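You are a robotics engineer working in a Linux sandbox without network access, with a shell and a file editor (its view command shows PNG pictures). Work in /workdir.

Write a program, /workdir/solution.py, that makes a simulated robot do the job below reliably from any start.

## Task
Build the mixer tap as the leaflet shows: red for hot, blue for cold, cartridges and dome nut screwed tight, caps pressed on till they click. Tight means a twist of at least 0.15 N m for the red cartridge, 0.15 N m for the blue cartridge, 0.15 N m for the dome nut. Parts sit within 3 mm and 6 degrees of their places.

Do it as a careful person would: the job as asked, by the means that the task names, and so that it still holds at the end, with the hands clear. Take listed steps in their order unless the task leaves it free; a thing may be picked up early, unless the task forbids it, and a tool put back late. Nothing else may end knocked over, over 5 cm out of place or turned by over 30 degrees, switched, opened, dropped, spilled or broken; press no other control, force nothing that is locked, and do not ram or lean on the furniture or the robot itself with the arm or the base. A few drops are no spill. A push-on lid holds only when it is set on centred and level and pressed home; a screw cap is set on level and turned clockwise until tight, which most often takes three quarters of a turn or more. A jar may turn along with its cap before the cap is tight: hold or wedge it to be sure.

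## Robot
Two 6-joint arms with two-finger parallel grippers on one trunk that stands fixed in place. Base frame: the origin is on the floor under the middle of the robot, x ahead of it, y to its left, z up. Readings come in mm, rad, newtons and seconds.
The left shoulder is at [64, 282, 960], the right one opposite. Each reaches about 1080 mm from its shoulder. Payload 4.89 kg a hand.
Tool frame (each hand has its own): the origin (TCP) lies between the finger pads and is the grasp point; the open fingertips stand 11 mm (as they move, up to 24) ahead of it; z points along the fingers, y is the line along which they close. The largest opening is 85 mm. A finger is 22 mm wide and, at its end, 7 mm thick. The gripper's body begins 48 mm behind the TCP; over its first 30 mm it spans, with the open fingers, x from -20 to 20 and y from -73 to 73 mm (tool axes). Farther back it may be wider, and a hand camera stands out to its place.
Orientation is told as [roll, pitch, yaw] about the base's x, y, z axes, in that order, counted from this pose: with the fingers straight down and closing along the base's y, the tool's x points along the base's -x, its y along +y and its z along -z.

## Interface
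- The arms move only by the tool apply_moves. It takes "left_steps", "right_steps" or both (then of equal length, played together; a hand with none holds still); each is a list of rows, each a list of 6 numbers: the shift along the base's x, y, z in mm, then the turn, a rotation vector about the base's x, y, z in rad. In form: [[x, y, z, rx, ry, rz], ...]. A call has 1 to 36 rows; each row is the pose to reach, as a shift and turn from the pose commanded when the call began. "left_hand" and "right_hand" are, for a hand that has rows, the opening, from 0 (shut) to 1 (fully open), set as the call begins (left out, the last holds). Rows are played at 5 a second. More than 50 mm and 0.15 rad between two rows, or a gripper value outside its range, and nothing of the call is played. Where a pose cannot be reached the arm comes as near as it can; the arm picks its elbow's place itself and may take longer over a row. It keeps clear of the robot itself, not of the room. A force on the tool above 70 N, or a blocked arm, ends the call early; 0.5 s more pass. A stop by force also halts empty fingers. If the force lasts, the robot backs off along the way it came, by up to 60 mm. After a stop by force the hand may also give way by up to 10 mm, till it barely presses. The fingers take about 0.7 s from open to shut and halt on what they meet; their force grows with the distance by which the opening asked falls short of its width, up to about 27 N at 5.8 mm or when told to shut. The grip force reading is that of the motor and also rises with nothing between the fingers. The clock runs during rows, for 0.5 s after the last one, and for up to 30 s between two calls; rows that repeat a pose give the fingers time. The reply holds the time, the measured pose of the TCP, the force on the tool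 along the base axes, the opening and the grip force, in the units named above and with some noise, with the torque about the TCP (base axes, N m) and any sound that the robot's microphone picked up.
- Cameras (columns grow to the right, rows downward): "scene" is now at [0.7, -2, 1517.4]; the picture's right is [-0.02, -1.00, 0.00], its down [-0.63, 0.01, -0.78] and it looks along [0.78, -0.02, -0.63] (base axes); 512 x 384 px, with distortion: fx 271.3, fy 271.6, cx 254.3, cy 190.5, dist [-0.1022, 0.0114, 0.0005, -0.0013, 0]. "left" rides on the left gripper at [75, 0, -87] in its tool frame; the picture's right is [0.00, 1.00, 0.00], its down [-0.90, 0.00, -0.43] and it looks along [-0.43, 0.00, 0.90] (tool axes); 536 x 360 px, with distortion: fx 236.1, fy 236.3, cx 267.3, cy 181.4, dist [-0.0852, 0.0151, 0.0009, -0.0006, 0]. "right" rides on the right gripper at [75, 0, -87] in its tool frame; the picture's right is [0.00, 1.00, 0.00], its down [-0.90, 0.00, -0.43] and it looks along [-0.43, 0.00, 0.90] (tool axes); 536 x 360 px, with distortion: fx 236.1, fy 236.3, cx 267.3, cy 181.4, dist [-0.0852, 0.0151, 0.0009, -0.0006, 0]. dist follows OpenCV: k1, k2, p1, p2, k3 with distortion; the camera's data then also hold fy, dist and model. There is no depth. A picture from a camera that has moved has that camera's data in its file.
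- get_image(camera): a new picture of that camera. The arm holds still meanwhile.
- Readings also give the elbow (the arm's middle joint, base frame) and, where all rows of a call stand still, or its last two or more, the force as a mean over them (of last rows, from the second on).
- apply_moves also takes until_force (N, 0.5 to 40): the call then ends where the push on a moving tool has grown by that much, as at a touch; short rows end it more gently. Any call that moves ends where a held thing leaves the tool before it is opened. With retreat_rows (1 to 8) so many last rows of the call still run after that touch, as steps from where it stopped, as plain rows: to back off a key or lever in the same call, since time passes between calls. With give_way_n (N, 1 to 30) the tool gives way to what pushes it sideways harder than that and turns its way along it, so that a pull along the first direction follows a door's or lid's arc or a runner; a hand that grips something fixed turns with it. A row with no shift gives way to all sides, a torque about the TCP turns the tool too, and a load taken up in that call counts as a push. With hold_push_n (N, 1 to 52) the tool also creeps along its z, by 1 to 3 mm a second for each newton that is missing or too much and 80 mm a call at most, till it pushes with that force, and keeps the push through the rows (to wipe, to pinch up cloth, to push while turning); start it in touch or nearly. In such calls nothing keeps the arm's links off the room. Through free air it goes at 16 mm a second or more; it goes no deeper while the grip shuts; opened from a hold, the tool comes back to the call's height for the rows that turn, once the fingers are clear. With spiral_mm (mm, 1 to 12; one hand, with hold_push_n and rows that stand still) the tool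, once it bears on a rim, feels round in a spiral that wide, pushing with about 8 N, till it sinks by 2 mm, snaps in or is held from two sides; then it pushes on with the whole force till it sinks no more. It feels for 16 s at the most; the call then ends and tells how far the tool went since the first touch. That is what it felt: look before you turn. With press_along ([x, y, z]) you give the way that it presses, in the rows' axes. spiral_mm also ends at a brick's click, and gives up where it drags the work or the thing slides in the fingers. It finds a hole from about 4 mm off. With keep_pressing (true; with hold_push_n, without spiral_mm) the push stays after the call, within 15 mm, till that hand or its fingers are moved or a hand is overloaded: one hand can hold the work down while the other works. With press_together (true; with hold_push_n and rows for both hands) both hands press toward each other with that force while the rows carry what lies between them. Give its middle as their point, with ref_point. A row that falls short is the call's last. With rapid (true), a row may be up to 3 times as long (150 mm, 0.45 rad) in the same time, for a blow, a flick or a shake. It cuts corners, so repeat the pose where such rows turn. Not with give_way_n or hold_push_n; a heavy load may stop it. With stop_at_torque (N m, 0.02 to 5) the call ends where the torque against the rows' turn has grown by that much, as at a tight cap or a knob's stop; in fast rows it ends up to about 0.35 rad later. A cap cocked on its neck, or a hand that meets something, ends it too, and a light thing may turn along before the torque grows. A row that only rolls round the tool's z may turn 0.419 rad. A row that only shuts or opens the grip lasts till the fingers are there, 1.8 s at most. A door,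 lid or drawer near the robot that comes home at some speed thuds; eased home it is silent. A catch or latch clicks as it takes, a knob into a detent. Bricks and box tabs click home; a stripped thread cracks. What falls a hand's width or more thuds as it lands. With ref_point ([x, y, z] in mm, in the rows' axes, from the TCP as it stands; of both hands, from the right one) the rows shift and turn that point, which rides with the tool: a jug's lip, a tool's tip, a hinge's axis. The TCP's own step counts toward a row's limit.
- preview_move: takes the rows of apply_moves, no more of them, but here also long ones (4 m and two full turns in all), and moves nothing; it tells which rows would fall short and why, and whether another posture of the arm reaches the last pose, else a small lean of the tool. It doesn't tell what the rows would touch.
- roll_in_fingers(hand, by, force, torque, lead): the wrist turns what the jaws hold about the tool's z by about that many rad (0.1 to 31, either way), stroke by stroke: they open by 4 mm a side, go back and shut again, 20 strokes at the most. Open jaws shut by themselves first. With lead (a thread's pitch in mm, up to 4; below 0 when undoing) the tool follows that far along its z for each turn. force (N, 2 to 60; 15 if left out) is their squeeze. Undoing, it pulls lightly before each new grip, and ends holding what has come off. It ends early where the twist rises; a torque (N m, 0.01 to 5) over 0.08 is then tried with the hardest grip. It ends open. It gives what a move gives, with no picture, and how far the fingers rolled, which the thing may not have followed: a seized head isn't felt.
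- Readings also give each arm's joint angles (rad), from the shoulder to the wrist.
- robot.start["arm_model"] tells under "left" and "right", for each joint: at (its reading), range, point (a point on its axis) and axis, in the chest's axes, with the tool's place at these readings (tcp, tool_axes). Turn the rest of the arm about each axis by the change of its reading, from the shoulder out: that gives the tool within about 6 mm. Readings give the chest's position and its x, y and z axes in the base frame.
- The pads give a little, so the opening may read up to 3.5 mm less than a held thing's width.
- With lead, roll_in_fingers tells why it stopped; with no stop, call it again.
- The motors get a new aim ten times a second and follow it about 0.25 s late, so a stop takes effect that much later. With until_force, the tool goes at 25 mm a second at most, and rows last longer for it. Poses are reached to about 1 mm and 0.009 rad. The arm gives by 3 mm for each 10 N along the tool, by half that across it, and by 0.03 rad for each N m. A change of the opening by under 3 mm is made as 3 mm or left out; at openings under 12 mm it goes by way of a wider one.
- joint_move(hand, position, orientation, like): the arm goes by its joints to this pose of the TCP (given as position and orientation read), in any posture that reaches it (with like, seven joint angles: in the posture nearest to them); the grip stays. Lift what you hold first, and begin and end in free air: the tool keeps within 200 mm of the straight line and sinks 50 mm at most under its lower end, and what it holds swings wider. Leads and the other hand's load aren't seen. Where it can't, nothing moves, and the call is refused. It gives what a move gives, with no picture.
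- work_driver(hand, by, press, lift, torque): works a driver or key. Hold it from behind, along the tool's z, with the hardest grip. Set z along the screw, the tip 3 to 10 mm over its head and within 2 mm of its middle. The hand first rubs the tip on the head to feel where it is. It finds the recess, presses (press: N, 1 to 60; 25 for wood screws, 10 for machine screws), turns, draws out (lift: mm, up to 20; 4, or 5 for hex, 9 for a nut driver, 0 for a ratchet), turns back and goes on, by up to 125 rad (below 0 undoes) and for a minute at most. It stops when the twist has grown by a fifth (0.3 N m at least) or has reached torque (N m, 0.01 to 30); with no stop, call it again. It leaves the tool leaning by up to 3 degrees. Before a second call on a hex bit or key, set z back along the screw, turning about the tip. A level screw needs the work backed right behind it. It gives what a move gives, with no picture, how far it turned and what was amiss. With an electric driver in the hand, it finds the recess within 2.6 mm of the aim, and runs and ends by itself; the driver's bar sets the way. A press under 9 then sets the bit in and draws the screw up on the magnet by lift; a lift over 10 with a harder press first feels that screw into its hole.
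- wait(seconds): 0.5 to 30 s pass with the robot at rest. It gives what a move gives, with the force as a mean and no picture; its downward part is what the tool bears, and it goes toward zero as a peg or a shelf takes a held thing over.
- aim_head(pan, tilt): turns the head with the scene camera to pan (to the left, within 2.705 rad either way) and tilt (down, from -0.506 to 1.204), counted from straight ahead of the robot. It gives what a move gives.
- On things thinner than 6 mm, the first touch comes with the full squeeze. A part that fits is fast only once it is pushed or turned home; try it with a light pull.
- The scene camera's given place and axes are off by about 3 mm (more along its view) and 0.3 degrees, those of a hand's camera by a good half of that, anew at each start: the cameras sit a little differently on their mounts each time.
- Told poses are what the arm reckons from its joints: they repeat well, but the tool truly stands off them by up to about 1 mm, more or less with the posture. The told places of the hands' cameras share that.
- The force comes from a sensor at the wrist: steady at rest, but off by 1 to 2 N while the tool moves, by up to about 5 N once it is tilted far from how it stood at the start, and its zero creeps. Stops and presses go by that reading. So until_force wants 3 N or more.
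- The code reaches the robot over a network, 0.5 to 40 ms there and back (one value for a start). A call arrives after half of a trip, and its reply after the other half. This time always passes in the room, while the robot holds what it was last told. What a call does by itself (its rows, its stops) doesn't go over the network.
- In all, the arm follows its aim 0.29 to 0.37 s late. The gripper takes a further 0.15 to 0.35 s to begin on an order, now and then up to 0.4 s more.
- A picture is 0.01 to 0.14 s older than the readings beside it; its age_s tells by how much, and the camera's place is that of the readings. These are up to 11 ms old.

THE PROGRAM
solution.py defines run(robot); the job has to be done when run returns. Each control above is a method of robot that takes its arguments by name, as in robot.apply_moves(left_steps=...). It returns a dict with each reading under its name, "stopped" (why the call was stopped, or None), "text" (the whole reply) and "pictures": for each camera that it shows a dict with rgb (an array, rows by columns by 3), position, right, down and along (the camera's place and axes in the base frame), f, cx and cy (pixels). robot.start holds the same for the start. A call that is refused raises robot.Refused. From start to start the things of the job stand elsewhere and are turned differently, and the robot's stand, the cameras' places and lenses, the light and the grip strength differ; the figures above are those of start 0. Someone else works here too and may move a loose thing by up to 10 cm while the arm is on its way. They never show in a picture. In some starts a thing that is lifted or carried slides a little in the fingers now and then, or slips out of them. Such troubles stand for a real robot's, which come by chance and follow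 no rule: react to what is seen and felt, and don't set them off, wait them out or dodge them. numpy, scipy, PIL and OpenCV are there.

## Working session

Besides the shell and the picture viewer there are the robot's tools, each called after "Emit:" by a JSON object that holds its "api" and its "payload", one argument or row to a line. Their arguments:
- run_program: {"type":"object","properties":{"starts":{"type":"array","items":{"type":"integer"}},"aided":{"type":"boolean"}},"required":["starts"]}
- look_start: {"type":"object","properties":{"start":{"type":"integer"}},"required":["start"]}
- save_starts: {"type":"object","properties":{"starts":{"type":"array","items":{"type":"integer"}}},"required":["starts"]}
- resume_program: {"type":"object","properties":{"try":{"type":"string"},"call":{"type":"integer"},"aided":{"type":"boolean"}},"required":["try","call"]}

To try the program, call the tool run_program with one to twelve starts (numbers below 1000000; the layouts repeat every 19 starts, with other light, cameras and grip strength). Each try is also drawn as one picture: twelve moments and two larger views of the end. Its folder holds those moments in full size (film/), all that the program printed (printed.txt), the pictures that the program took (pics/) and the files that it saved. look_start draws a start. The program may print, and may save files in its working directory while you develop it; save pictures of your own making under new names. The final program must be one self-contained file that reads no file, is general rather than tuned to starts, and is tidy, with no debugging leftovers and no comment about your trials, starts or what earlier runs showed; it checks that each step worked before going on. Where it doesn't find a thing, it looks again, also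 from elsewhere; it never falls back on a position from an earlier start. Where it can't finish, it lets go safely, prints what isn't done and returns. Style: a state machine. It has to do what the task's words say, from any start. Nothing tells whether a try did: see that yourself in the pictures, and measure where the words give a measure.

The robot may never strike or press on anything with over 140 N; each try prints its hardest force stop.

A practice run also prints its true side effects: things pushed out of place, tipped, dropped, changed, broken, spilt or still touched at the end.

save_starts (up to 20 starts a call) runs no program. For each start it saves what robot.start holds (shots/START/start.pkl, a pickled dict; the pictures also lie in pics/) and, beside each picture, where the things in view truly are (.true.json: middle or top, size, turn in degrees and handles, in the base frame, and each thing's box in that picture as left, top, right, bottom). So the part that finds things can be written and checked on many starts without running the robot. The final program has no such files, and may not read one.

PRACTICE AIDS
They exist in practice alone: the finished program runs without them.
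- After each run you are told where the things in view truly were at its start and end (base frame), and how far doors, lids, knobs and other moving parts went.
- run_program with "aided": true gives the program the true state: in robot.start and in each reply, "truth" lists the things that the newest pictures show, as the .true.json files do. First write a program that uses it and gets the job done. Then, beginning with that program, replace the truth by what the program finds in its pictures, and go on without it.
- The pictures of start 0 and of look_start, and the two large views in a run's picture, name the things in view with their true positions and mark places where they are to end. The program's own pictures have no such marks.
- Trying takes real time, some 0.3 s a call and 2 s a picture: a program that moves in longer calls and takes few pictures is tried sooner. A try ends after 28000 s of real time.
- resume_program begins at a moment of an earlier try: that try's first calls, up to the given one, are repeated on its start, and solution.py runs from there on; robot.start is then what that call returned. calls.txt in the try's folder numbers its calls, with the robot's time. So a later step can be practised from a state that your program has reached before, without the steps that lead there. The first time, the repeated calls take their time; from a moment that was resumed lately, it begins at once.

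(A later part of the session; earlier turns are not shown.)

Emit:
{"api": "run_program", "payload": {
  "starts": [2,28,13,0,1,3,4,5,7,8,14,15],
  "aided": true
}}

```text
start 2: the program ran to its end; ended at 1453 s after 603 calls; force stops 0; side effects: none; picture: runs/038_start2/film.png
truly, at the start (base frame, mm): mixer body middle [676.0, -74.0, 912.0], turned -175.0 degrees; rubber seal middle [616.0, -236.0, 868.0], turned 179.0 degrees; chrome cover middle [637.0, 281.0, 878.0], turned -180.0 degrees; tap handle middle [727.0, 282.0, 875.0], turned -180.0 degrees; glide ring middle [675.0, -243.0, 874.0], turned 179.0 degrees; rubber seal middle [614.0, -291.0, 868.0], turned 179.0 degrees; chrome cover middle [638.0, 121.0, 878.0], turned -180.0 degrees; tap handle middle [728.0, 122.0, 875.0], turned -180.0 degrees; glide ring middle [674.0, -313.0, 874.0], turned 179.0 degrees; swivel spout middle [733.0, -343.0, 899.0], turned 179.0 degrees; red cartridge middle [727.0, 202.0, 897.0], turned -180.0 degrees; red handle cap middle [611.0, -406.0, 870.0], turned 179.0 degrees; blue cartridge middle [637.0, 201.0, 897.0], turned -180.0 degrees; blue handle cap middle [613.0, -351.0, 870.0], turned 179.0 degrees; dome nut middle [672.0, -383.0, 875.0], turned 179.0 degrees; green tray middle [682.0, 201.0, 866.0], turned -90.0 degrees
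truly, at the end (base frame, mm): mixer body middle [676.0, -75.0, 912.0], turned -175.0 degrees; chrome cover middle [605.0, -116.0, 924.0], turned 152.0 degrees; tap handle middle [754.0, -103.0, 949.0], turned 140.0 degrees; glide ring middle [679.0, -110.0, 909.0], turned -167.0 degrees; chrome cover middle [755.0, -103.0, 924.0], turned 160.0 degrees; tap handle middle [604.0, -116.0, 949.0], turned 141.0 degrees; glide ring middle [679.0, -109.0, 950.0], turned -101.0 degrees; swivel spout middle [674.0, -43.0, 944.0], turned -175.0 degrees; red cartridge middle [754.0, -103.0, 936.0], turned -176.0 degrees; red handle cap middle [754.0, -103.0, 967.0], turned -156.0 degrees; blue cartridge middle [604.0, -116.0, 936.0], turned 177.0 degrees; blue handle cap middle [604.0, -116.0, 967.0], turned -146.0 degrees; dome nut middle [679.0, -109.0, 964.0], turned -150.0 degrees; kitchen scale middle [700.0, 430.0, 869.0], turned -90.0 degrees; teal tray middle [679.0, -324.0, 881.0], turned -92.0 degrees; potato middle [660.0, 640.0, 886.0], turned 180.0 degrees
truly, parts that move: kitchen scale tare button slides from 0 (shut) to 2 (open) mm: -0 at the start, -0 to -0 on the way, -0 at the end

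start 28: the program ran to its end; ended at 1707 s after 838 calls; force stops 0; side effects: none; picture: runs/038_start28/film.png
truly, at the start (base frame, mm): mixer body middle [707.0, 18.0, 912.0], turned -88.0 degrees; rubber seal middle [624.0, -148.0, 868.0], turned 179.0 degrees; chrome cover middle [634.0, 366.0, 878.0], turned 179.0 degrees; tap handle middle [724.0, 365.0, 875.0], turned 179.0 degrees; glide ring middle [684.0, -154.0, 874.0], turned 179.0 degrees; rubber seal middle [623.0, -203.0, 868.0], turned 179.0 degrees; chrome cover middle [632.0, 206.0, 878.0], turned 179.0 degrees; tap handle middle [722.0, 205.0, 875.0], turned 179.0 degrees; glide ring middle [683.0, -224.0, 874.0], turned 179.0 degrees; swivel spout middle [742.0, -254.0, 899.0], turned 179.0 degrees; red cartridge middle [723.0, 285.0, 897.0], turned 179.0 degrees; red handle cap middle [621.0, -318.0, 870.0], turned 179.0 degrees; blue cartridge middle [633.0, 286.0, 897.0], turned 179.0 degrees; blue handle cap middle [622.0, -263.0, 870.0], turned 179.0 degrees; dome nut middle [682.0, -294.0, 875.0], turned 179.0 degrees; green tray middle [678.0, 285.0, 866.0], turned -91.0 degrees
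truly, at the end (base frame, mm): mixer body middle [707.0, 18.0, 912.0], turned -88.0 degrees; chrome cover middle [744.0, -55.0, 924.0], turned 139.0 degrees; tap handle middle [740.0, 94.0, 949.0], turned -179.0 degrees; glide ring middle [743.0, 19.0, 913.0], turned -135.0 degrees; chrome cover middle [741.0, 94.0, 924.0], turned 168.0 degrees; tap handle middle [744.0, -57.0, 949.0], turned 135.0 degrees; glide ring middle [742.0, 19.0, 908.0], turned -139.0 degrees; swivel spout middle [646.0, 61.0, 892.0], turned 95.0 degrees; red handle cap middle [740.0, 94.0, 967.0], turned -151.0 degrees; blue handle cap middle [744.0, -56.0, 967.0], turned -161.0 degrees; dome nut middle [742.0, 19.0, 964.0], turned -157.0 degrees; green tray middle [678.0, 285.0, 866.0], turned -91.0 degrees; kitchen scale middle [700.0, 530.0, 869.0], turned -90.0 degrees; teal tray middle [688.0, -234.0, 881.0], turned -91.0 degrees
truly, parts that move: kitchen scale tare button slides from 0 (shut) to 2 (open) mm: -0 at the start, -0 to -0 on the way, -0 at the end

start 13: the program ran to its end; ended at 1393 s after 594 calls; force stops 0; side effects: none; picture: runs/038_start13/film.png
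truly, at the start (base frame, mm): mixer body middle [812.0, -28.0, 912.0], turned -93.0 degrees; rubber seal middle [725.0, -195.0, 868.0], turned 180.0 degrees; chrome cover middle [732.0, 306.0, 878.0], turned 180.0 degrees; tap handle middle [822.0, 306.0, 875.0], turned 180.0 degrees; glide ring middle [785.0, -200.0, 874.0], turned 180.0 degrees; rubber seal middle [725.0, -250.0, 868.0], turned 180.0 degrees; chrome cover middle [732.0, 146.0, 878.0], turned 180.0 degrees; tap handle middle [822.0, 146.0, 875.0], turned 180.0 degrees; glide ring middle [785.0, -270.0, 874.0], turned 180.0 degrees; swivel spout middle [845.0, -299.0, 899.0], turned 180.0 degrees; red cartridge middle [822.0, 226.0, 897.0], turned 180.0 degrees; red handle cap middle [725.0, -365.0, 870.0], turned 180.0 degrees; blue cartridge middle [732.0, 226.0, 897.0], turned 180.0 degrees; blue handle cap middle [725.0, -310.0, 870.0], turned 180.0 degrees; dome nut middle [785.0, -340.0, 875.0], turned 180.0 degrees; kitchen scale tare button middle [714.0, 425.0, 879.0], slid to -0.0 (shut 0.0, open 2.0)
truly, at the end (base frame, mm): mixer body middle [812.0, -29.0, 912.0], turned -93.0 degrees; chrome cover middle [842.0, -106.0, 924.0], turned 130.0 degrees; tap handle middle [842.0, -106.0, 949.0], turned 87.0 degrees; glide ring middle [847.0, -30.0, 909.0], turned -141.0 degrees; chrome cover middle [851.0, 44.0, 924.0], turned 160.0 degrees; tap handle middle [851.0, 44.0, 949.0], turned 177.0 degrees; glide ring middle [847.0, -31.0, 950.0], turned -170.0 degrees; swivel spout middle [780.0, -26.0, 944.0], turned -94.0 degrees; red cartridge middle [851.0, 44.0, 936.0], turned -164.0 degrees; red handle cap middle [851.0, 44.0, 967.0], turned -148.0 degrees; blue cartridge middle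 [842.0, -105.0, 936.0], turned 168.0 degrees; dome nut middle [847.0, -31.0, 964.0], turned -155.0 degrees; kitchen scale middle [800.0, 480.0, 869.0], turned -90.0 degrees
truly, parts that move: kitchen scale tare button slides from 0 (shut) to 2 (open) mm: -0 at the start, -0 to -0 on the way, -0 at the end; top drawer slides from 0 (shut) to 515 (open) mm: -0 at the start, -0 to -0 on the way, -0 at the end

start 0: the program ran to its end; ended at 1539 s after 633 calls; force stops 0; side effects: none; picture: runs/038_start0/film.png
truly, at the start (base frame, mm): mixer body middle [787.0, -81.0, 912.0], turned -3.0 degrees; rubber seal middle [724.0, -235.0, 868.0], turned 180.0 degrees; chrome cover middle [745.0, 270.0, 878.0], turned 180.0 degrees; tap handle middle [835.0, 270.0, 875.0], turned 180.0 degrees; glide ring middle [784.0, -240.0, 874.0], turned 180.0 degrees; rubber seal middle [723.0, -290.0, 868.0], turned 180.0 degrees; chrome cover middle [745.0, 110.0, 878.0], turned 180.0 degrees; tap handle middle [835.0, 110.0, 875.0], turned 180.0 degrees; glide ring middle [783.0, -310.0, 874.0], turned 180.0 degrees; swivel spout middle [843.0, -339.0, 899.0], turned 180.0 degrees; red cartridge middle [835.0, 190.0, 897.0], turned 180.0 degrees; red handle cap middle [723.0, -405.0, 870.0], turned 180.0 degrees; blue cartridge middle [745.0, 190.0, 897.0], turned 180.0 degrees; blue handle cap middle [723.0, -350.0, 870.0], turned 180.0 degrees; dome nut middle [783.0, -380.0, 875.0], turned 180.0 degrees; kitchen scale tare button middle [714.0, 375.0, 879.0], slid to -0.0 (shut 0.0, open 2.0)
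truly, at the end (base frame, mm): mixer body middle [787.0, -81.0, 912.0], turned -3.0 degrees; chrome cover middle [865.0, -49.0, 924.0], turned 163.0 degrees; tap handle middle [714.0, -42.0, 949.0], turned 131.0 degrees; glide ring middle [789.0, -45.0, 909.0], turned -172.0 degrees; chrome cover middle [714.0, -41.0, 924.0], turned 170.0 degrees; tap handle middle [864.0, -49.0, 949.0], turned 172.0 degrees; glide ring middle [789.0, -46.0, 950.0], turned -111.0 degrees; swivel spout middle [786.0, -112.0, 944.0], turned -3.0 degrees; red cartridge middle [714.0, -42.0, 936.0], turned -173.0 degrees; red handle cap middle [714.0, -42.0, 967.0], turned -146.0 degrees; blue cartridge middle [864.0, -49.0, 936.0], turned 177.0 degrees; dome nut middle [789.0, -46.0, 964.0], turned -147.0 degrees; kitchen scale middle [800.0, 430.0, 869.0], turned -90.0 degrees; teal tray middle [788.0, -320.0, 881.0], turned -90.0 degrees; potato middle [760.0, 640.0, 886.0], turned 180.0 degrees
truly, parts that move: kitchen scale tare button slides from 0 (shut) to 2 (open) mm: -0 at the start, -0 to -0 on the way, -0 at the end; top drawer slides from 0 (shut) to 515 (open) mm: -0 at the start, -0 to -0 on the way, -0 at the end

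start 1: the program ran to its end; ended at 1798 s after 799 calls; force stops 0; side effects: none; picture: runs/038_start1/film.png
truly, at the start (base frame, mm): mixer body middle [756.0, -18.0, 912.0], turned -95.0 degrees; rubber seal middle [675.0, -195.0, 868.0], turned 180.0 degrees; chrome cover middle [695.0, 320.0, 878.0], turned -180.0 degrees; tap handle middle [785.0, 320.0, 875.0], turned -180.0 degrees; glide ring middle [735.0, -200.0, 874.0], turned -180.0 degrees; rubber seal middle [675.0, -250.0, 868.0], turned 180.0 degrees; chrome cover middle [695.0, 160.0, 878.0], turned -180.0 degrees; tap handle middle [785.0, 160.0, 875.0], turned -180.0 degrees; glide ring middle [735.0, -270.0, 874.0], turned -180.0 degrees; swivel spout middle [795.0, -299.0, 899.0], turned 180.0 degrees; red cartridge middle [785.0, 240.0, 897.0], turned 180.0 degrees; red handle cap middle [675.0, -365.0, 870.0], turned -180.0 degrees; blue cartridge middle [695.0, 240.0, 897.0], turned 180.0 degrees; blue handle cap middle [675.0, -310.0, 870.0], turned 180.0 degrees; dome nut middle [735.0, -340.0, 875.0], turned -180.0 degrees; kitchen scale tare button middle [664.0, 425.0, 879.0], slid to -0.0 (shut 0.0, open 2.0)
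truly, at the end (base frame, mm): mixer body middle [756.0, -17.0, 912.0], turned -96.0 degrees; chrome cover middle [783.0, -95.0, 926.0], turned 144.0 degrees; tap handle middle [798.0, 53.0, 949.0], turned 175.0 degrees; glide ring middle [791.0, -20.0, 950.0], turned 179.0 degrees; chrome cover middle [798.0, 53.0, 924.0], turned 166.0 degrees; tap handle middle [783.0, -95.0, 951.0], turned 179.0 degrees; glide ring middle [791.0, -21.0, 909.0], turned -130.0 degrees; swivel spout middle [724.0, -14.0, 944.0], turned -96.0 degrees; red handle cap middle [798.0, 54.0, 967.0], turned -145.0 degrees; blue cartridge middle [783.0, -95.0, 940.0], turned -156.0 degrees; blue handle cap middle [783.0, -95.0, 972.0], turned -155.0 degrees; dome nut middle [790.0, -21.0, 964.0], turned 113.0 degrees; kitchen scale middle [750.0, 480.0, 869.0], turned -90.0 degrees; teal tray middle [740.0, -280.0, 881.0], turned -90.0 degrees; green tray middle [740.0, 240.0, 866.0], turned -90.0 degrees; potato middle [710.0, 690.0, 886.0], turned -180.0 degrees
truly, parts that move: kitchen scale tare button slides from 0 (shut) to 2 (open) mm: -0 at the start, -0 to -0 on the way, -0 at the end; top drawer slides from 0 (shut) to 515 (open) mm: -0 at the start, -0 to -0 on the way, -0 at the end

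start 3: the program ran to its end; ended at 1693 s after 815 calls; force stops 0; side effects: none; picture: runs/038_start3/film.png
truly, at the start (base frame, mm): mixer body middle [756.0, 78.0, 912.0], turned -88.0 degrees; rubber seal middle [673.0, -98.0, 868.0], turned 178.0 degrees; chrome cover middle [688.0, 411.0, 878.0], turned -179.0 degrees; tap handle middle [778.0, 414.0, 875.0], turned -179.0 degrees; glide ring middle [733.0, -105.0, 874.0], turned 178.0 degrees; rubber seal middle [671.0, -153.0, 868.0], turned 178.0 degrees; chrome cover middle [692.0, 252.0, 878.0], turned -179.0 degrees; tap handle middle [782.0, 254.0, 875.0], turned -179.0 degrees; glide ring middle [730.0, -175.0, 874.0], turned 178.0 degrees; swivel spout middle [789.0, -207.0, 899.0], turned 178.0 degrees; red cartridge middle [780.0, 334.0, 897.0], turned -179.0 degrees; red handle cap middle [666.0, -268.0, 870.0], turned 178.0 degrees; blue cartridge middle [690.0, 332.0, 897.0], turned -179.0 degrees; blue handle cap middle [668.0, -213.0, 870.0], turned 178.0 degrees; dome nut middle [727.0, -245.0, 875.0], turned 178.0 degrees; teal tray middle [735.0, -186.0, 881.0], turned -92.0 degrees
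truly, at the end (base frame, mm): mixer body middle [756.0, 78.0, 912.0], turned -88.0 degrees; chrome cover middle [793.0, 3.0, 924.0], turned 141.0 degrees; tap handle middle [788.0, 154.0, 949.0], turned -177.0 degrees; glide ring middle [791.0, 78.0, 908.0], turned 144.0 degrees; chrome cover middle [789.0, 154.0, 924.0], turned 151.0 degrees; tap handle middle [794.0, 4.0, 949.0], turned -178.0 degrees; glide ring middle [791.0, 79.0, 913.0], turned -165.0 degrees; swivel spout middle [698.0, 110.0, 892.0], turned 101.0 degrees; red handle cap middle [788.0, 154.0, 967.0], turned -146.0 degrees; blue handle cap middle [793.0, 4.0, 967.0], turned -156.0 degrees; dome nut middle [791.0, 79.0, 964.0], turned -145.0 degrees; green tray middle [735.0, 333.0, 866.0], turned -89.0 degrees; kitchen scale middle [750.0, 580.0, 869.0], turned -90.0 degrees; teal tray middle [735.0, -186.0, 881.0], turned -92.0 degrees
truly, parts that move: kitchen scale tare button slides from 0 (shut) to 2 (open) mm: -0 at the start, -0 to -0 on the way, -0 at the end

start 4: the program ran to its end; ended at 2643 s after 1188 calls; force stops 0; side effects: none; picture: runs/038_start4/film.png
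truly, at the start (base frame, mm): mixer body middle [751.0, -113.0, 912.0], turned -92.0 degrees; rubber seal middle [670.0, -308.0, 868.0], turned 178.0 degrees; chrome cover middle [695.0, 220.0, 878.0], turned -180.0 degrees; tap handle middle [785.0, 220.0, 875.0], turned -180.0 degrees; glide ring middle [730.0, -315.0, 874.0], turned 178.0 degrees; rubber seal middle [669.0, -363.0, 868.0], turned 178.0 degrees; chrome cover middle [695.0, 60.0, 878.0], turned -180.0 degrees; tap handle middle [785.0, 60.0, 875.0], turned -180.0 degrees; glide ring middle [728.0, -385.0, 874.0], turned 178.0 degrees; swivel spout middle [787.0, -416.0, 899.0], turned 178.0 degrees; red cartridge middle [785.0, 140.0, 897.0], turned 180.0 degrees; red handle cap middle [665.0, -478.0, 870.0], turned 178.0 degrees; blue cartridge middle [695.0, 140.0, 897.0], turned 180.0 degrees; blue handle cap middle [667.0, -423.0, 870.0], turned 178.0 degrees; dome nut middle [726.0, -455.0, 875.0], turned 178.0 degrees; kitchen scale tare button middle [664.0, 325.0, 879.0], slid to -0.0 (shut 0.0, open 2.0)
truly, at the end (base frame, mm): mixer body middle [751.0, -113.0, 912.0], turned -91.0 degrees; chrome cover middle [785.0, -190.0, 924.0], turned 154.0 degrees; tap handle middle [784.0, -190.0, 949.0], turned 134.0 degrees; glide ring middle [786.0, -115.0, 908.0], turned -133.0 degrees; chrome cover middle [788.0, -38.0, 924.0], turned 170.0 degrees; tap handle middle [788.0, -39.0, 949.0], turned 178.0 degrees; glide ring middle [787.0, -115.0, 913.0], turned -162.0 degrees; swivel spout middle [696.0, -381.0, 878.0], turned 98.0 degrees; red handle cap middle [788.0, -39.0, 967.0], turned -143.0 degrees; dome nut middle [786.0, -114.0, 964.0], turned -154.0 degrees; kitchen scale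 tare button middle [664.0, 325.0, 879.0], slid to -0.0 (shut 0.0, open 2.0); teal tray middle [733.0, -396.0, 881.0], turned -92.0 degrees; potato middle [710.0, 590.0, 886.0], turned -180.0 degrees; kitchen scale middle [750.0, 380.0, 869.0], turned -90.0 degrees
truly, parts that move: kitchen scale tare button slides from 0 (shut) to 2 (open) mm: -0 at the start, -0 to -0 on the way, -0 at the end; top drawer slides from 0 (shut) to 515 (open) mm: -0 at the start, -0 to -0 on the way, -0 at the end; kettle switch turns from 0 (shut) to 14 (open) degrees: 0 at the start, 0 to 0 on the way, 0 at the end

start 5: the program ran to its end; ended at 1280 s after 539 calls; force stops 0; side effects: none; picture: runs/038_start5/film.png
truly, at the start (base frame, mm): mixer body middle [722.0, -67.0, 912.0], turned -88.0 degrees; rubber seal middle [666.0, -258.0, 868.0], turned -179.0 degrees; chrome cover middle [695.0, 270.0, 878.0], turned 180.0 degrees; tap handle middle [785.0, 270.0, 875.0], turned 180.0 degrees; glide ring middle [727.0, -262.0, 874.0], turned -179.0 degrees; rubber seal middle [667.0, -313.0, 868.0], turned -179.0 degrees; chrome cover middle [695.0, 110.0, 878.0], turned 180.0 degrees; tap handle middle [785.0, 110.0, 875.0], turned 180.0 degrees; glide ring middle [728.0, -332.0, 874.0], turned -179.0 degrees; swivel spout middle [788.0, -360.0, 899.0], turned -179.0 degrees; red cartridge middle [785.0, 190.0, 897.0], turned 180.0 degrees; red handle cap middle [669.0, -428.0, 870.0], turned -179.0 degrees; blue cartridge middle [695.0, 190.0, 897.0], turned 180.0 degrees; blue handle cap middle [668.0, -373.0, 870.0], turned -179.0 degrees; dome nut middle [729.0, -402.0, 875.0], turned -179.0 degrees; kitchen scale tare button middle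 [664.0, 375.0, 879.0], slid to -0.0 (shut 0.0, open 2.0)
truly, at the end (base frame, mm): mixer body middle [722.0, -67.0, 912.0], turned -88.0 degrees; chrome cover middle [760.0, -142.0, 924.0], turned 139.0 degrees; tap handle middle [753.0, 9.0, 949.0], turned 136.0 degrees; glide ring middle [758.0, -66.0, 909.0], turned -129.0 degrees; chrome cover middle [754.0, 9.0, 924.0], turned -180.0 degrees; tap handle middle [761.0, -141.0, 949.0], turned -176.0 degrees; glide ring middle [757.0, -66.0, 950.0], turned -159.0 degrees; swivel spout middle [691.0, -69.0, 944.0], turned -88.0 degrees; red cartridge middle [754.0, 9.0, 936.0], turned -164.0 degrees; red handle cap middle [754.0, 9.0, 967.0], turned -145.0 degrees; blue cartridge middle [760.0, -141.0, 936.0], turned 167.0 degrees; blue handle cap middle [760.0, -141.0, 967.0], turned -156.0 degrees; dome nut middle [757.0, -66.0, 964.0], turned -142.0 degrees; kitchen scale middle [750.0, 430.0, 869.0], turned -90.0 degrees; teal tray middle [733.0, -343.0, 881.0], turned -89.0 degrees; potato middle [710.0, 640.0, 886.0], turned 180.0 degrees
truly, parts that move: kitchen scale tare button slides from 0 (shut) to 2 (open) mm: -0 at the start, -0 to -0 on the way, -0 at the end

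start 7: the program ran to its end; ended at 1416 s after 591 calls; force stops 0; side effects: none; picture: runs/038_start7/film.png
truly, at the start (base frame, mm): mixer body middle [656.0, -205.0, 912.0], turned 2.0 degrees; rubber seal middle [625.0, -345.0, 868.0], turned 180.0 degrees; chrome cover middle [645.0, 170.0, 878.0], turned 180.0 degrees; tap handle middle [735.0, 170.0, 875.0], turned 180.0 degrees; glide ring middle [685.0, -350.0, 874.0], turned 180.0 degrees; rubber seal middle [625.0, -400.0, 868.0], turned 180.0 degrees; chrome cover middle [645.0, 10.0, 878.0], turned 180.0 degrees; tap handle middle [735.0, 10.0, 875.0], turned 180.0 degrees; glide ring middle [685.0, -420.0, 874.0], turned 180.0 degrees; swivel spout middle [745.0, -449.0, 899.0], turned 180.0 degrees; red cartridge middle [735.0, 90.0, 897.0], turned 180.0 degrees; red handle cap middle [625.0, -515.0, 870.0], turned 180.0 degrees; blue cartridge middle [645.0, 90.0, 897.0], turned 180.0 degrees; blue handle cap middle [625.0, -460.0, 870.0], turned 180.0 degrees; dome nut middle [685.0, -490.0, 875.0], turned 180.0 degrees; green tray middle [690.0, 90.0, 866.0], turned -90.0 degrees
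truly, at the end (base frame, mm): mixer body middle [656.0, -205.0, 912.0], turned 2.0 degrees; chrome cover middle [729.0, -167.0, 924.0], turned 139.0 degrees; tap handle middle [730.0, -167.0, 949.0], turned 141.0 degrees; glide ring middle [655.0, -170.0, 909.0], turned -157.0 degrees; chrome cover middle [580.0, -172.0, 924.0], turned 159.0 degrees; tap handle middle [580.0, -172.0, 949.0], turned 139.0 degrees; glide ring middle [654.0, -171.0, 950.0], turned -89.0 degrees; swivel spout middle [657.0, -237.0, 944.0], turned 2.0 degrees; red cartridge middle [580.0, -173.0, 936.0], turned 166.0 degrees; red handle cap middle [580.0, -173.0, 967.0], turned -153.0 degrees; blue cartridge middle [730.0, -168.0, 936.0], turned 168.0 degrees; blue handle cap middle [730.0, -168.0, 967.0], turned -155.0 degrees; dome nut middle [655.0, -170.0, 964.0], turned -148.0 degrees; potato middle [660.0, 540.0, 886.0], turned 180.0 degrees; teal tray middle [690.0, -430.0, 881.0], turned -90.0 degrees; kitchen scale middle [700.0, 330.0, 869.0], turned -90.0 degrees
truly, parts that move: kitchen scale tare button slides from 0 (shut) to 2 (open) mm: -0 at the start, -0 to -0 on the way, -0 at the end

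start 8: the program ran to its end; ended at 1348 s after 542 calls; force stops 0; side effects: none; picture: runs/038_start8/film.png
truly, at the start (base frame, mm): mixer body middle [657.0, 3.0, 912.0], turned -2.0 degrees; rubber seal middle [619.0, -169.0, 868.0], turned 179.0 degrees; chrome cover middle [632.0, 351.0, 878.0], turned -179.0 degrees; tap handle middle [722.0, 353.0, 875.0], turned -179.0 degrees; glide ring middle [679.0, -175.0, 874.0], turned 179.0 degrees; rubber seal middle [618.0, -224.0, 868.0], turned 179.0 degrees; chrome cover middle [635.0, 191.0, 878.0], turned -179.0 degrees; tap handle middle [725.0, 193.0, 875.0], turned -179.0 degrees; glide ring middle [678.0, -245.0, 874.0], turned 179.0 degrees; swivel spout middle [738.0, -274.0, 899.0], turned 179.0 degrees; red cartridge middle [723.0, 273.0, 897.0], turned -179.0 degrees; red handle cap middle [617.0, -339.0, 870.0], turned 179.0 degrees; blue cartridge middle [633.0, 271.0, 897.0], turned -179.0 degrees; blue handle cap middle [618.0, -284.0, 870.0], turned 179.0 degrees; dome nut middle [678.0, -315.0, 875.0], turned 179.0 degrees; green tray middle [678.0, 272.0, 866.0], turned -89.0 degrees
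truly, at the end (base frame, mm): mixer body middle [657.0, 2.0, 912.0], turned -2.0 degrees; chrome cover middle [734.0, 34.0, 924.0], turned 150.0 degrees; tap handle middle [584.0, 40.0, 949.0], turned 176.0 degrees; glide ring middle [659.0, 38.0, 950.0], turned 127.0 degrees; chrome cover middle [583.0, 40.0, 924.0], turned 170.0 degrees; tap handle middle [734.0, 34.0, 949.0], turned 178.0 degrees; glide ring middle [659.0, 38.0, 909.0], turned -150.0 degrees; swivel spout middle [657.0, -29.0, 944.0], turned -1.0 degrees; red handle cap middle [584.0, 40.0, 967.0], turned -135.0 degrees; blue handle cap middle [733.0, 34.0, 967.0], turned -161.0 degrees; dome nut middle [659.0, 37.0, 964.0], turned -145.0 degrees; kitchen scale middle [700.0, 530.0, 869.0], turned -90.0 degrees; green tray middle [679.0, 272.0, 866.0], turned -89.0 degrees; teal tray middle [683.0, -255.0, 881.0], turned -91.0 degrees
truly, parts that move: kitchen scale tare button slides from 0 (shut) to 2 (open) mm: -0 at the start, -0 to -0 on the way, -0 at the end; top drawer slides from 0 (shut) to 515 (open) mm: -0 at the start, -0 to -0 on the way, -0 at the end

start 14: the program ran to its end; ended at 1327 s after 561 calls; force stops 0; side effects: none; picture: runs/038_start14/film.png
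truly, at the start (base frame, mm): mixer body middle [798.0, 35.0, 912.0], turned -92.0 degrees; rubber seal middle [725.0, -138.0, 868.0], turned 180.0 degrees; chrome cover middle [745.0, 370.0, 878.0], turned -180.0 degrees; tap handle middle [835.0, 370.0, 875.0], turned -180.0 degrees; glide ring middle [785.0, -143.0, 874.0], turned 180.0 degrees; rubber seal middle [724.0, -193.0, 868.0], turned 180.0 degrees; chrome cover middle [745.0, 210.0, 878.0], turned -180.0 degrees; tap handle middle [835.0, 210.0, 875.0], turned -180.0 degrees; glide ring middle [784.0, -213.0, 874.0], turned 180.0 degrees; swivel spout middle [844.0, -242.0, 899.0], turned 180.0 degrees; red cartridge middle [835.0, 290.0, 897.0], turned 180.0 degrees; red handle cap middle [724.0, -308.0, 870.0], turned 180.0 degrees; blue cartridge middle [745.0, 290.0, 897.0], turned 180.0 degrees; blue handle cap middle [724.0, -253.0, 870.0], turned 180.0 degrees; dome nut middle [784.0, -283.0, 875.0], turned 180.0 degrees; kitchen scale tare button middle [714.0, 475.0, 879.0], slid to -0.0 (shut 0.0, open 2.0)
truly, at the end (base frame, mm): mixer body middle [799.0, 35.0, 912.0], turned -92.0 degrees; chrome cover middle [836.0, 109.0, 924.0], turned 140.0 degrees; tap handle middle [837.0, 109.0, 949.0], turned 178.0 degrees; glide ring middle [834.0, 34.0, 909.0], turned 117.0 degrees; chrome cover middle [832.0, -41.0, 924.0], turned 170.0 degrees; tap handle middle [832.0, -41.0, 949.0], turned 177.0 degrees; glide ring middle [834.0, 34.0, 950.0], turned -170.0 degrees; swivel spout middle [767.0, 36.0, 944.0], turned -92.0 degrees; red handle cap middle [836.0, 109.0, 967.0], turned -151.0 degrees; blue handle cap middle [831.0, -41.0, 967.0], turned -160.0 degrees; dome nut middle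 [834.0, 34.0, 964.0], turned -157.0 degrees; kitchen scale middle [800.0, 530.0, 869.0], turned -90.0 degrees; green tray middle [790.0, 290.0, 866.0], turned -90.0 degrees
truly, parts that move: kitchen scale tare button slides from 0 (shut) to 2 (open) mm: -0 at the start, -0 to -0 on the way, -0 at the end

start 15: the program ran to its end; ended at 1375 s after 564 calls; force stops 0; side effects: none; picture: runs/038_start15/film.png
truly, at the start (base frame, mm): mixer body middle [734.0, -41.0, 912.0], turned 175.0 degrees; rubber seal middle [672.0, -220.0, 868.0], turned 179.0 degrees; chrome cover middle [682.0, 312.0, 878.0], turned -180.0 degrees; tap handle middle [772.0, 312.0, 875.0], turned -180.0 degrees; glide ring middle [732.0, -226.0, 874.0], turned 179.0 degrees; rubber seal middle [671.0, -275.0, 868.0], turned 179.0 degrees; chrome cover middle [682.0, 152.0, 878.0], turned -180.0 degrees; tap handle middle [772.0, 152.0, 875.0], turned -180.0 degrees; glide ring middle [731.0, -296.0, 874.0], turned 179.0 degrees; swivel spout middle [791.0, -326.0, 899.0], turned 179.0 degrees; red cartridge middle [772.0, 232.0, 897.0], turned -180.0 degrees; red handle cap middle [670.0, -390.0, 870.0], turned 179.0 degrees; blue cartridge middle [682.0, 232.0, 897.0], turned -180.0 degrees; blue handle cap middle [671.0, -335.0, 870.0], turned 179.0 degrees; dome nut middle [730.0, -366.0, 875.0], turned 179.0 degrees; green tray middle [727.0, 232.0, 866.0], turned -90.0 degrees
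truly, at the end (base frame, mm): mixer body middle [734.0, -41.0, 912.0], turned 175.0 degrees; chrome cover middle [656.0, -70.0, 924.0], turned 150.0 degrees; tap handle middle [805.0, -82.0, 949.0], turned 176.0 degrees; glide ring middle [731.0, -77.0, 909.0], turned -173.0 degrees; chrome cover middle [805.0, -82.0, 924.0], turned 170.0 degrees; tap handle middle [656.0, -70.0, 949.0], turned 130.0 degrees; glide ring middle [731.0, -76.0, 950.0], turned -111.0 degrees; swivel spout middle [736.0, -10.0, 944.0], turned 176.0 degrees; red cartridge middle [806.0, -82.0, 936.0], turned -173.0 degrees; red handle cap middle [806.0, -82.0, 967.0], turned -148.0 degrees; blue cartridge middle [656.0, -70.0, 936.0], turned -175.0 degrees; blue handle cap middle [656.0, -70.0, 967.0], turned -161.0 degrees; dome nut middle [731.0, -76.0, 964.0], turned -138.0 degrees; kitchen scale middle [750.0, 480.0, 869.0], turned -90.0 degrees; teal tray middle [736.0, -306.0, 881.0], turned -91.0 degrees; green tray middle [727.0, 232.0, 866.0], turned -90.0 degrees
truly, parts that move: kitchen scale tare button slides from 0 (shut) to 2 (open) mm: -0 at the start, -0 to -0 on the way, -0 at the end; top drawer slides from 0 (shut) to 515 (open) mm: -0 at the start, -0 to -0 on the way, -0 at the end
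```

```bash
cd /workdir; for s in 28 1 3 4; do echo "=== $s"; grep -E "^#|   look |leads" runs/038_start$s/log.txt | cut -c1-170 | uniq -c | awk '/FAILED swivel/{print; exit} {print}' | head -42; done; for s in 2 13 0 5 7 8 14 15; do echo "=== $s"; grep -E "^#|   look " runs/038_start$s/log.txt | cut -c1-140 | grep -v "let slip\|is built\|out of its place"; done
```

```text
=== 28
      1 #    DROP swivel spout in lower at [ 0. -0. 68.] z119
      1 # Step 12, swivel spout: it was let slip
      1 # Step 12, swivel spout: it stands 35 mm too high
      1 # Step 12, swivel spout: the fingers met something on the way down
      1 # Step 12, swivel spout: it stands 31 mm too high
      1 # Step 12, swivel spout: the fingers met something on the way down
      1 # Step 12, swivel spout: it stands 33 mm too high
      1 # Step 12, swivel spout: the fingers met something on the way down
      1 # Step 12, swivel spout: it stands 31 mm too high
      1 # Step 12, swivel spout: the fingers met something on the way down
      1 # Step 12, swivel spout: it stands 32 mm too high
      1 # Step 12, swivel spout: the fingers met something on the way down
      1 # Step 12, swivel spout: it stands 32 mm too high
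      1 # Step 12, swivel spout: the fingers met something on the way down
      1 #    FAILED swivel spout
=== 1
      4 # Step 4, blue cartridge: it did not go in
      1 # Step 4, blue cartridge: it slipped out of the fingers
      1 # Step 4, blue cartridge: it stands 4 mm too high
      1 # Step 4, blue cartridge: the fingers did not get it
      1 # Step 4, blue cartridge: it stands 4 mm too high
      1 # Step 4, blue cartridge: the fingers did not get it
      1 # Step 4, blue cartridge: it stands 4 mm too high
      1 # Step 4, blue cartridge: the fingers did not get it
      1 # Step 4, blue cartridge: it stands 4 mm too high
      1 # Step 4, blue cartridge: the fingers did not get it
      1 #    FAILED blue cartridge
      1 # Step 5, chrome cover: it slipped out of the fingers
      1 #    DONE chrome cover 1 ([-1.0, -0.0, 0.0], 0)
     10 # Step 10, blue handle cap: it stands 4 mm too high
      1 # Step 10, blue handle cap: it stands 5 mm too high
      2 # Step 10, blue handle cap: it stands 4 mm too high
      1 #    FAILED blue handle cap
      1 #    DROP swivel spout in carry at [   5. -345.   69.] z120
      1 # Step 12, swivel spout: it was let slip
      1    leads [[799.0, -337.0, 50.0], [798.0, -338.0, 52.0], [799.0, -337.0, 50.0], [798.0, -338.0, 50.0], [798.0, -338.0, 50.0]]
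      1 # Step 12, swivel spout: it is found out of its place
      1    look swivel spout [ 797. -270.   52.] s0.37 lean 13 n6 | err 1.5 tilt 13 [ 4. 12. 92.]
      1 #    DONE swivel spout 2 ([-66.0, 4.0, 15.0], 2)
      1 # Step 14, dome nut: it is not there on a closer look
      1 #    DONE dome nut 1 ([-0.0, -2.0, 1.0], 0)
      1 # The tap is built.
=== 3
      1 #    DROP swivel spout in lower at [ 0.  0. 67.] z118
      1 # Step 12, swivel spout: it was let slip
      1 # Step 12, swivel spout: it stands 27 mm too high
      1 # Step 12, swivel spout: the fingers met something on the way down
      1 # Step 12, swivel spout: it stands 21 mm too high
      1 # Step 12, swivel spout: the fingers met something on the way down
      1 # Step 12, swivel spout: it stands 21 mm too high
      1 # Step 12, swivel spout: the fingers met something on the way down
      1 # Step 12, swivel spout: it stands 21 mm too high
      1 # Step 12, swivel spout: the fingers met something on the way down
      1 # Step 12, swivel spout: it stands 20 mm too high
      1 # Step 12, swivel spout: the fingers met something on the way down
      1 # Step 12, swivel spout: it stands 22 mm too high
      1 # Step 12, swivel spout: the fingers met something on the way down
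      1 #    FAILED swivel spout
=== 4
      1 # Step 8, tap handle: it stood 7 degrees askew
      1 #    DONE tap handle 1 ([1.0, -1.0, 0.0], 0)
      1 #    DROP swivel spout in carry at [  -0. -177.   75.] z126
      1 # Step 12, swivel spout: it was let slip
      1    leads [[816.0, -240.0, 19.0], [816.0, -240.0, 18.0], [816.0, -240.0, 19.0], [815.0, -240.0, 19.0], [815.0, -240.0, 19.0]]
      1 # Step 12, swivel spout: it is found out of its place
      1    look swivel spout [ 755. -209.   21.] s0.34 lean 97 n6 | err 0.6 tilt 96 [ 97.  -3. 166.]
      1 # Step 12, swivel spout: it is found out of its place
      1    look swivel spout [ 696. -381.   17.] s0.41 lean 89 n6 | err 0.8 tilt 90 [89.  4. 99.]
      1 # Step 12, swivel spout: no hand can take it as it lies
      1    leads [[692.0, -448.0, 20.0], [692.0, -448.0, 20.0], [692.0, -449.0, 21.0], [691.0, -449.0, 21.0], [691.0, -449.0, 21.0]]
      1 # Step 12, swivel spout: it is found out of its place
      1    look swivel spout [ 696. -381.   17.] s0.40 lean 90 n6 | err 0.6 tilt 90 [90.  3. 99.]
      1 # Step 12, swivel spout: no hand can take it as it lies
      1 # Step 12, swivel spout: it is found out of its place
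      1    look swivel spout [ 696. -381.   17.] s0.40 lean 90 n6 | err 0.7 tilt 90 [90.  3. 99.]
      1 # Step 12, swivel spout: no hand can take it as it lies
      1 # Step 12, swivel spout: it is found out of its place
      1    look swivel spout [ 696. -381.   17.] s0.40 lean 90 n6 | err 0.9 tilt 90 [90.  3. 99.]
      1 # Step 12, swivel spout: no hand can take it as it lies
      1    leads [[689.0, -449.0, 19.0], [689.0, -449.0, 19.0], [689.0, -449.0, 19.0], [689.0, -448.0, 20.0], [689.0, -448.0, 21.0]]
      1    leads [[852.0, -204.0, 46.0], [851.0, -199.0, 49.0]]
      1    look swivel spout [ 859. -192.   34.] s0.17 lean 171 n6 | err 250.4 tilt 90 [172.   4.  86.]
      1 # Step 12, swivel spout: it can't be found
      1 #    FAILED swivel spout
=== 2
# Step 1, rubber seal: it slipped out of the fingers
   look rubber seal [ 616. -238.    8.] s0.55 lean 176 n6 | err 2.7 tilt 0
#    DONE rubber seal 1 ([-0.0, 2.0, 0.0], 0)
#    DROP swivel spout in carry at [  51. -300.   50.] z101
   look swivel spout [ 733. -346.   39.] s0.38 lean 0 n6 | err 1.9 tilt 0 [-0.  0. 89.]
#    DONE swivel spout 2 ([-5.0, 69.0, 15.0], 2)
=== 13
# Step 8, tap handle: it stood -13 degrees askew
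#    DONE tap handle 1 ([1.0, -0.0, 0.0], 0)
#    DROP swivel spout in carry at [  -0. -335.   31.] z82
   look swivel spout [ 847. -299.   39.] s0.40 lean 0 n6 | err 1.3 tilt 0 [-0.  0. 89.]
#    DONE swivel spout 2 ([-68.0, 5.0, 15.0], 2)
=== 0
# Step 2, rubber seal: it is not there on a closer look
#    DONE rubber seal 1 ([-0.0, -1.0, 0.0], 0)
# Step 8, tap handle: it stood -8 degrees askew
#    DONE tap handle 1 ([-1.0, -1.0, 0.0], 0)
#    DROP swivel spout in lower at [-0.  0. 57.] z108
# Step 12, swivel spout: it is not on the tap
   look swivel spout [ 810. -119.   38.] s0.31 lean 111 n6 | err 1.2 tilt 110 [-112.   16. -113.]
   look swivel spout [ 713. -299.   28.] s0.38 lean 13 n6 | err 1.5 tilt 14 [  -3.   13. -100.]
#    DONE swivel spout 4 ([-2.0, -67.0, 15.0], 2)
=== 5
#    DROP swivel spout in carry at [  33. -361.   51.] z102
   look swivel spout [ 790. -338.   50.] s0.39 lean 14 n6 | err 0.8 tilt 13 [ 2. 14. 92.]
#    DONE swivel spout 2 ([-67.0, -4.0, 15.0], 2)
=== 7
# Step 6, chrome cover: it slipped out of the fingers
   look chrome cover [641. 175.  18.] s0.42 lean 1 n6 | err 1.7 tilt 0
#    DONE chrome cover 1 ([1.0, 1.0, 0.0], 0)
#    DROP swivel spout in grip at [  91. -345.  -45.] z6
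   look swivel spout [ 744. -450.   38.] s0.42 lean 1 n6 | err 0.8 tilt 0 [-0.  1. 89.]
#    DONE swivel spout 2 ([5.0, -67.0, 15.0], 2)
=== 8
#    DROP swivel spout in carry at [ 20. -98.  75.] z126
   look swivel spout [632. -97.  34.] s0.36 lean 14 n6 | err 0.8 tilt 14 [  -2.   14. -134.]
#    DONE swivel spout 2 ([-4.0, -66.0, 15.0], 2)
=== 14
#    DROP swivel spout in carry at [   6. -165.   75.] z126
   look swivel spout [791. -83.  31.] s0.38 lean 9 n6 | err 1.1 tilt 9 [ -2.   9. 137.]
#    DONE swivel spout 2 ([-66.0, 2.0, 15.0], 2)
=== 15
# Step 2, rubber seal: it is not there on a closer look
#    DONE rubber seal 1 ([0.0, -0.0, 0.0], 0)
#    DROP swivel spout in carry at [  58. -316.   31.] z82
   look swivel spout [ 791. -325.   39.] s0.40 lean 0 n6 | err 0.8 tilt 0 [ 0.  0. 89.]
#    DONE swivel spout 2 ([5.0, 65.0, 15.0], 2)
```

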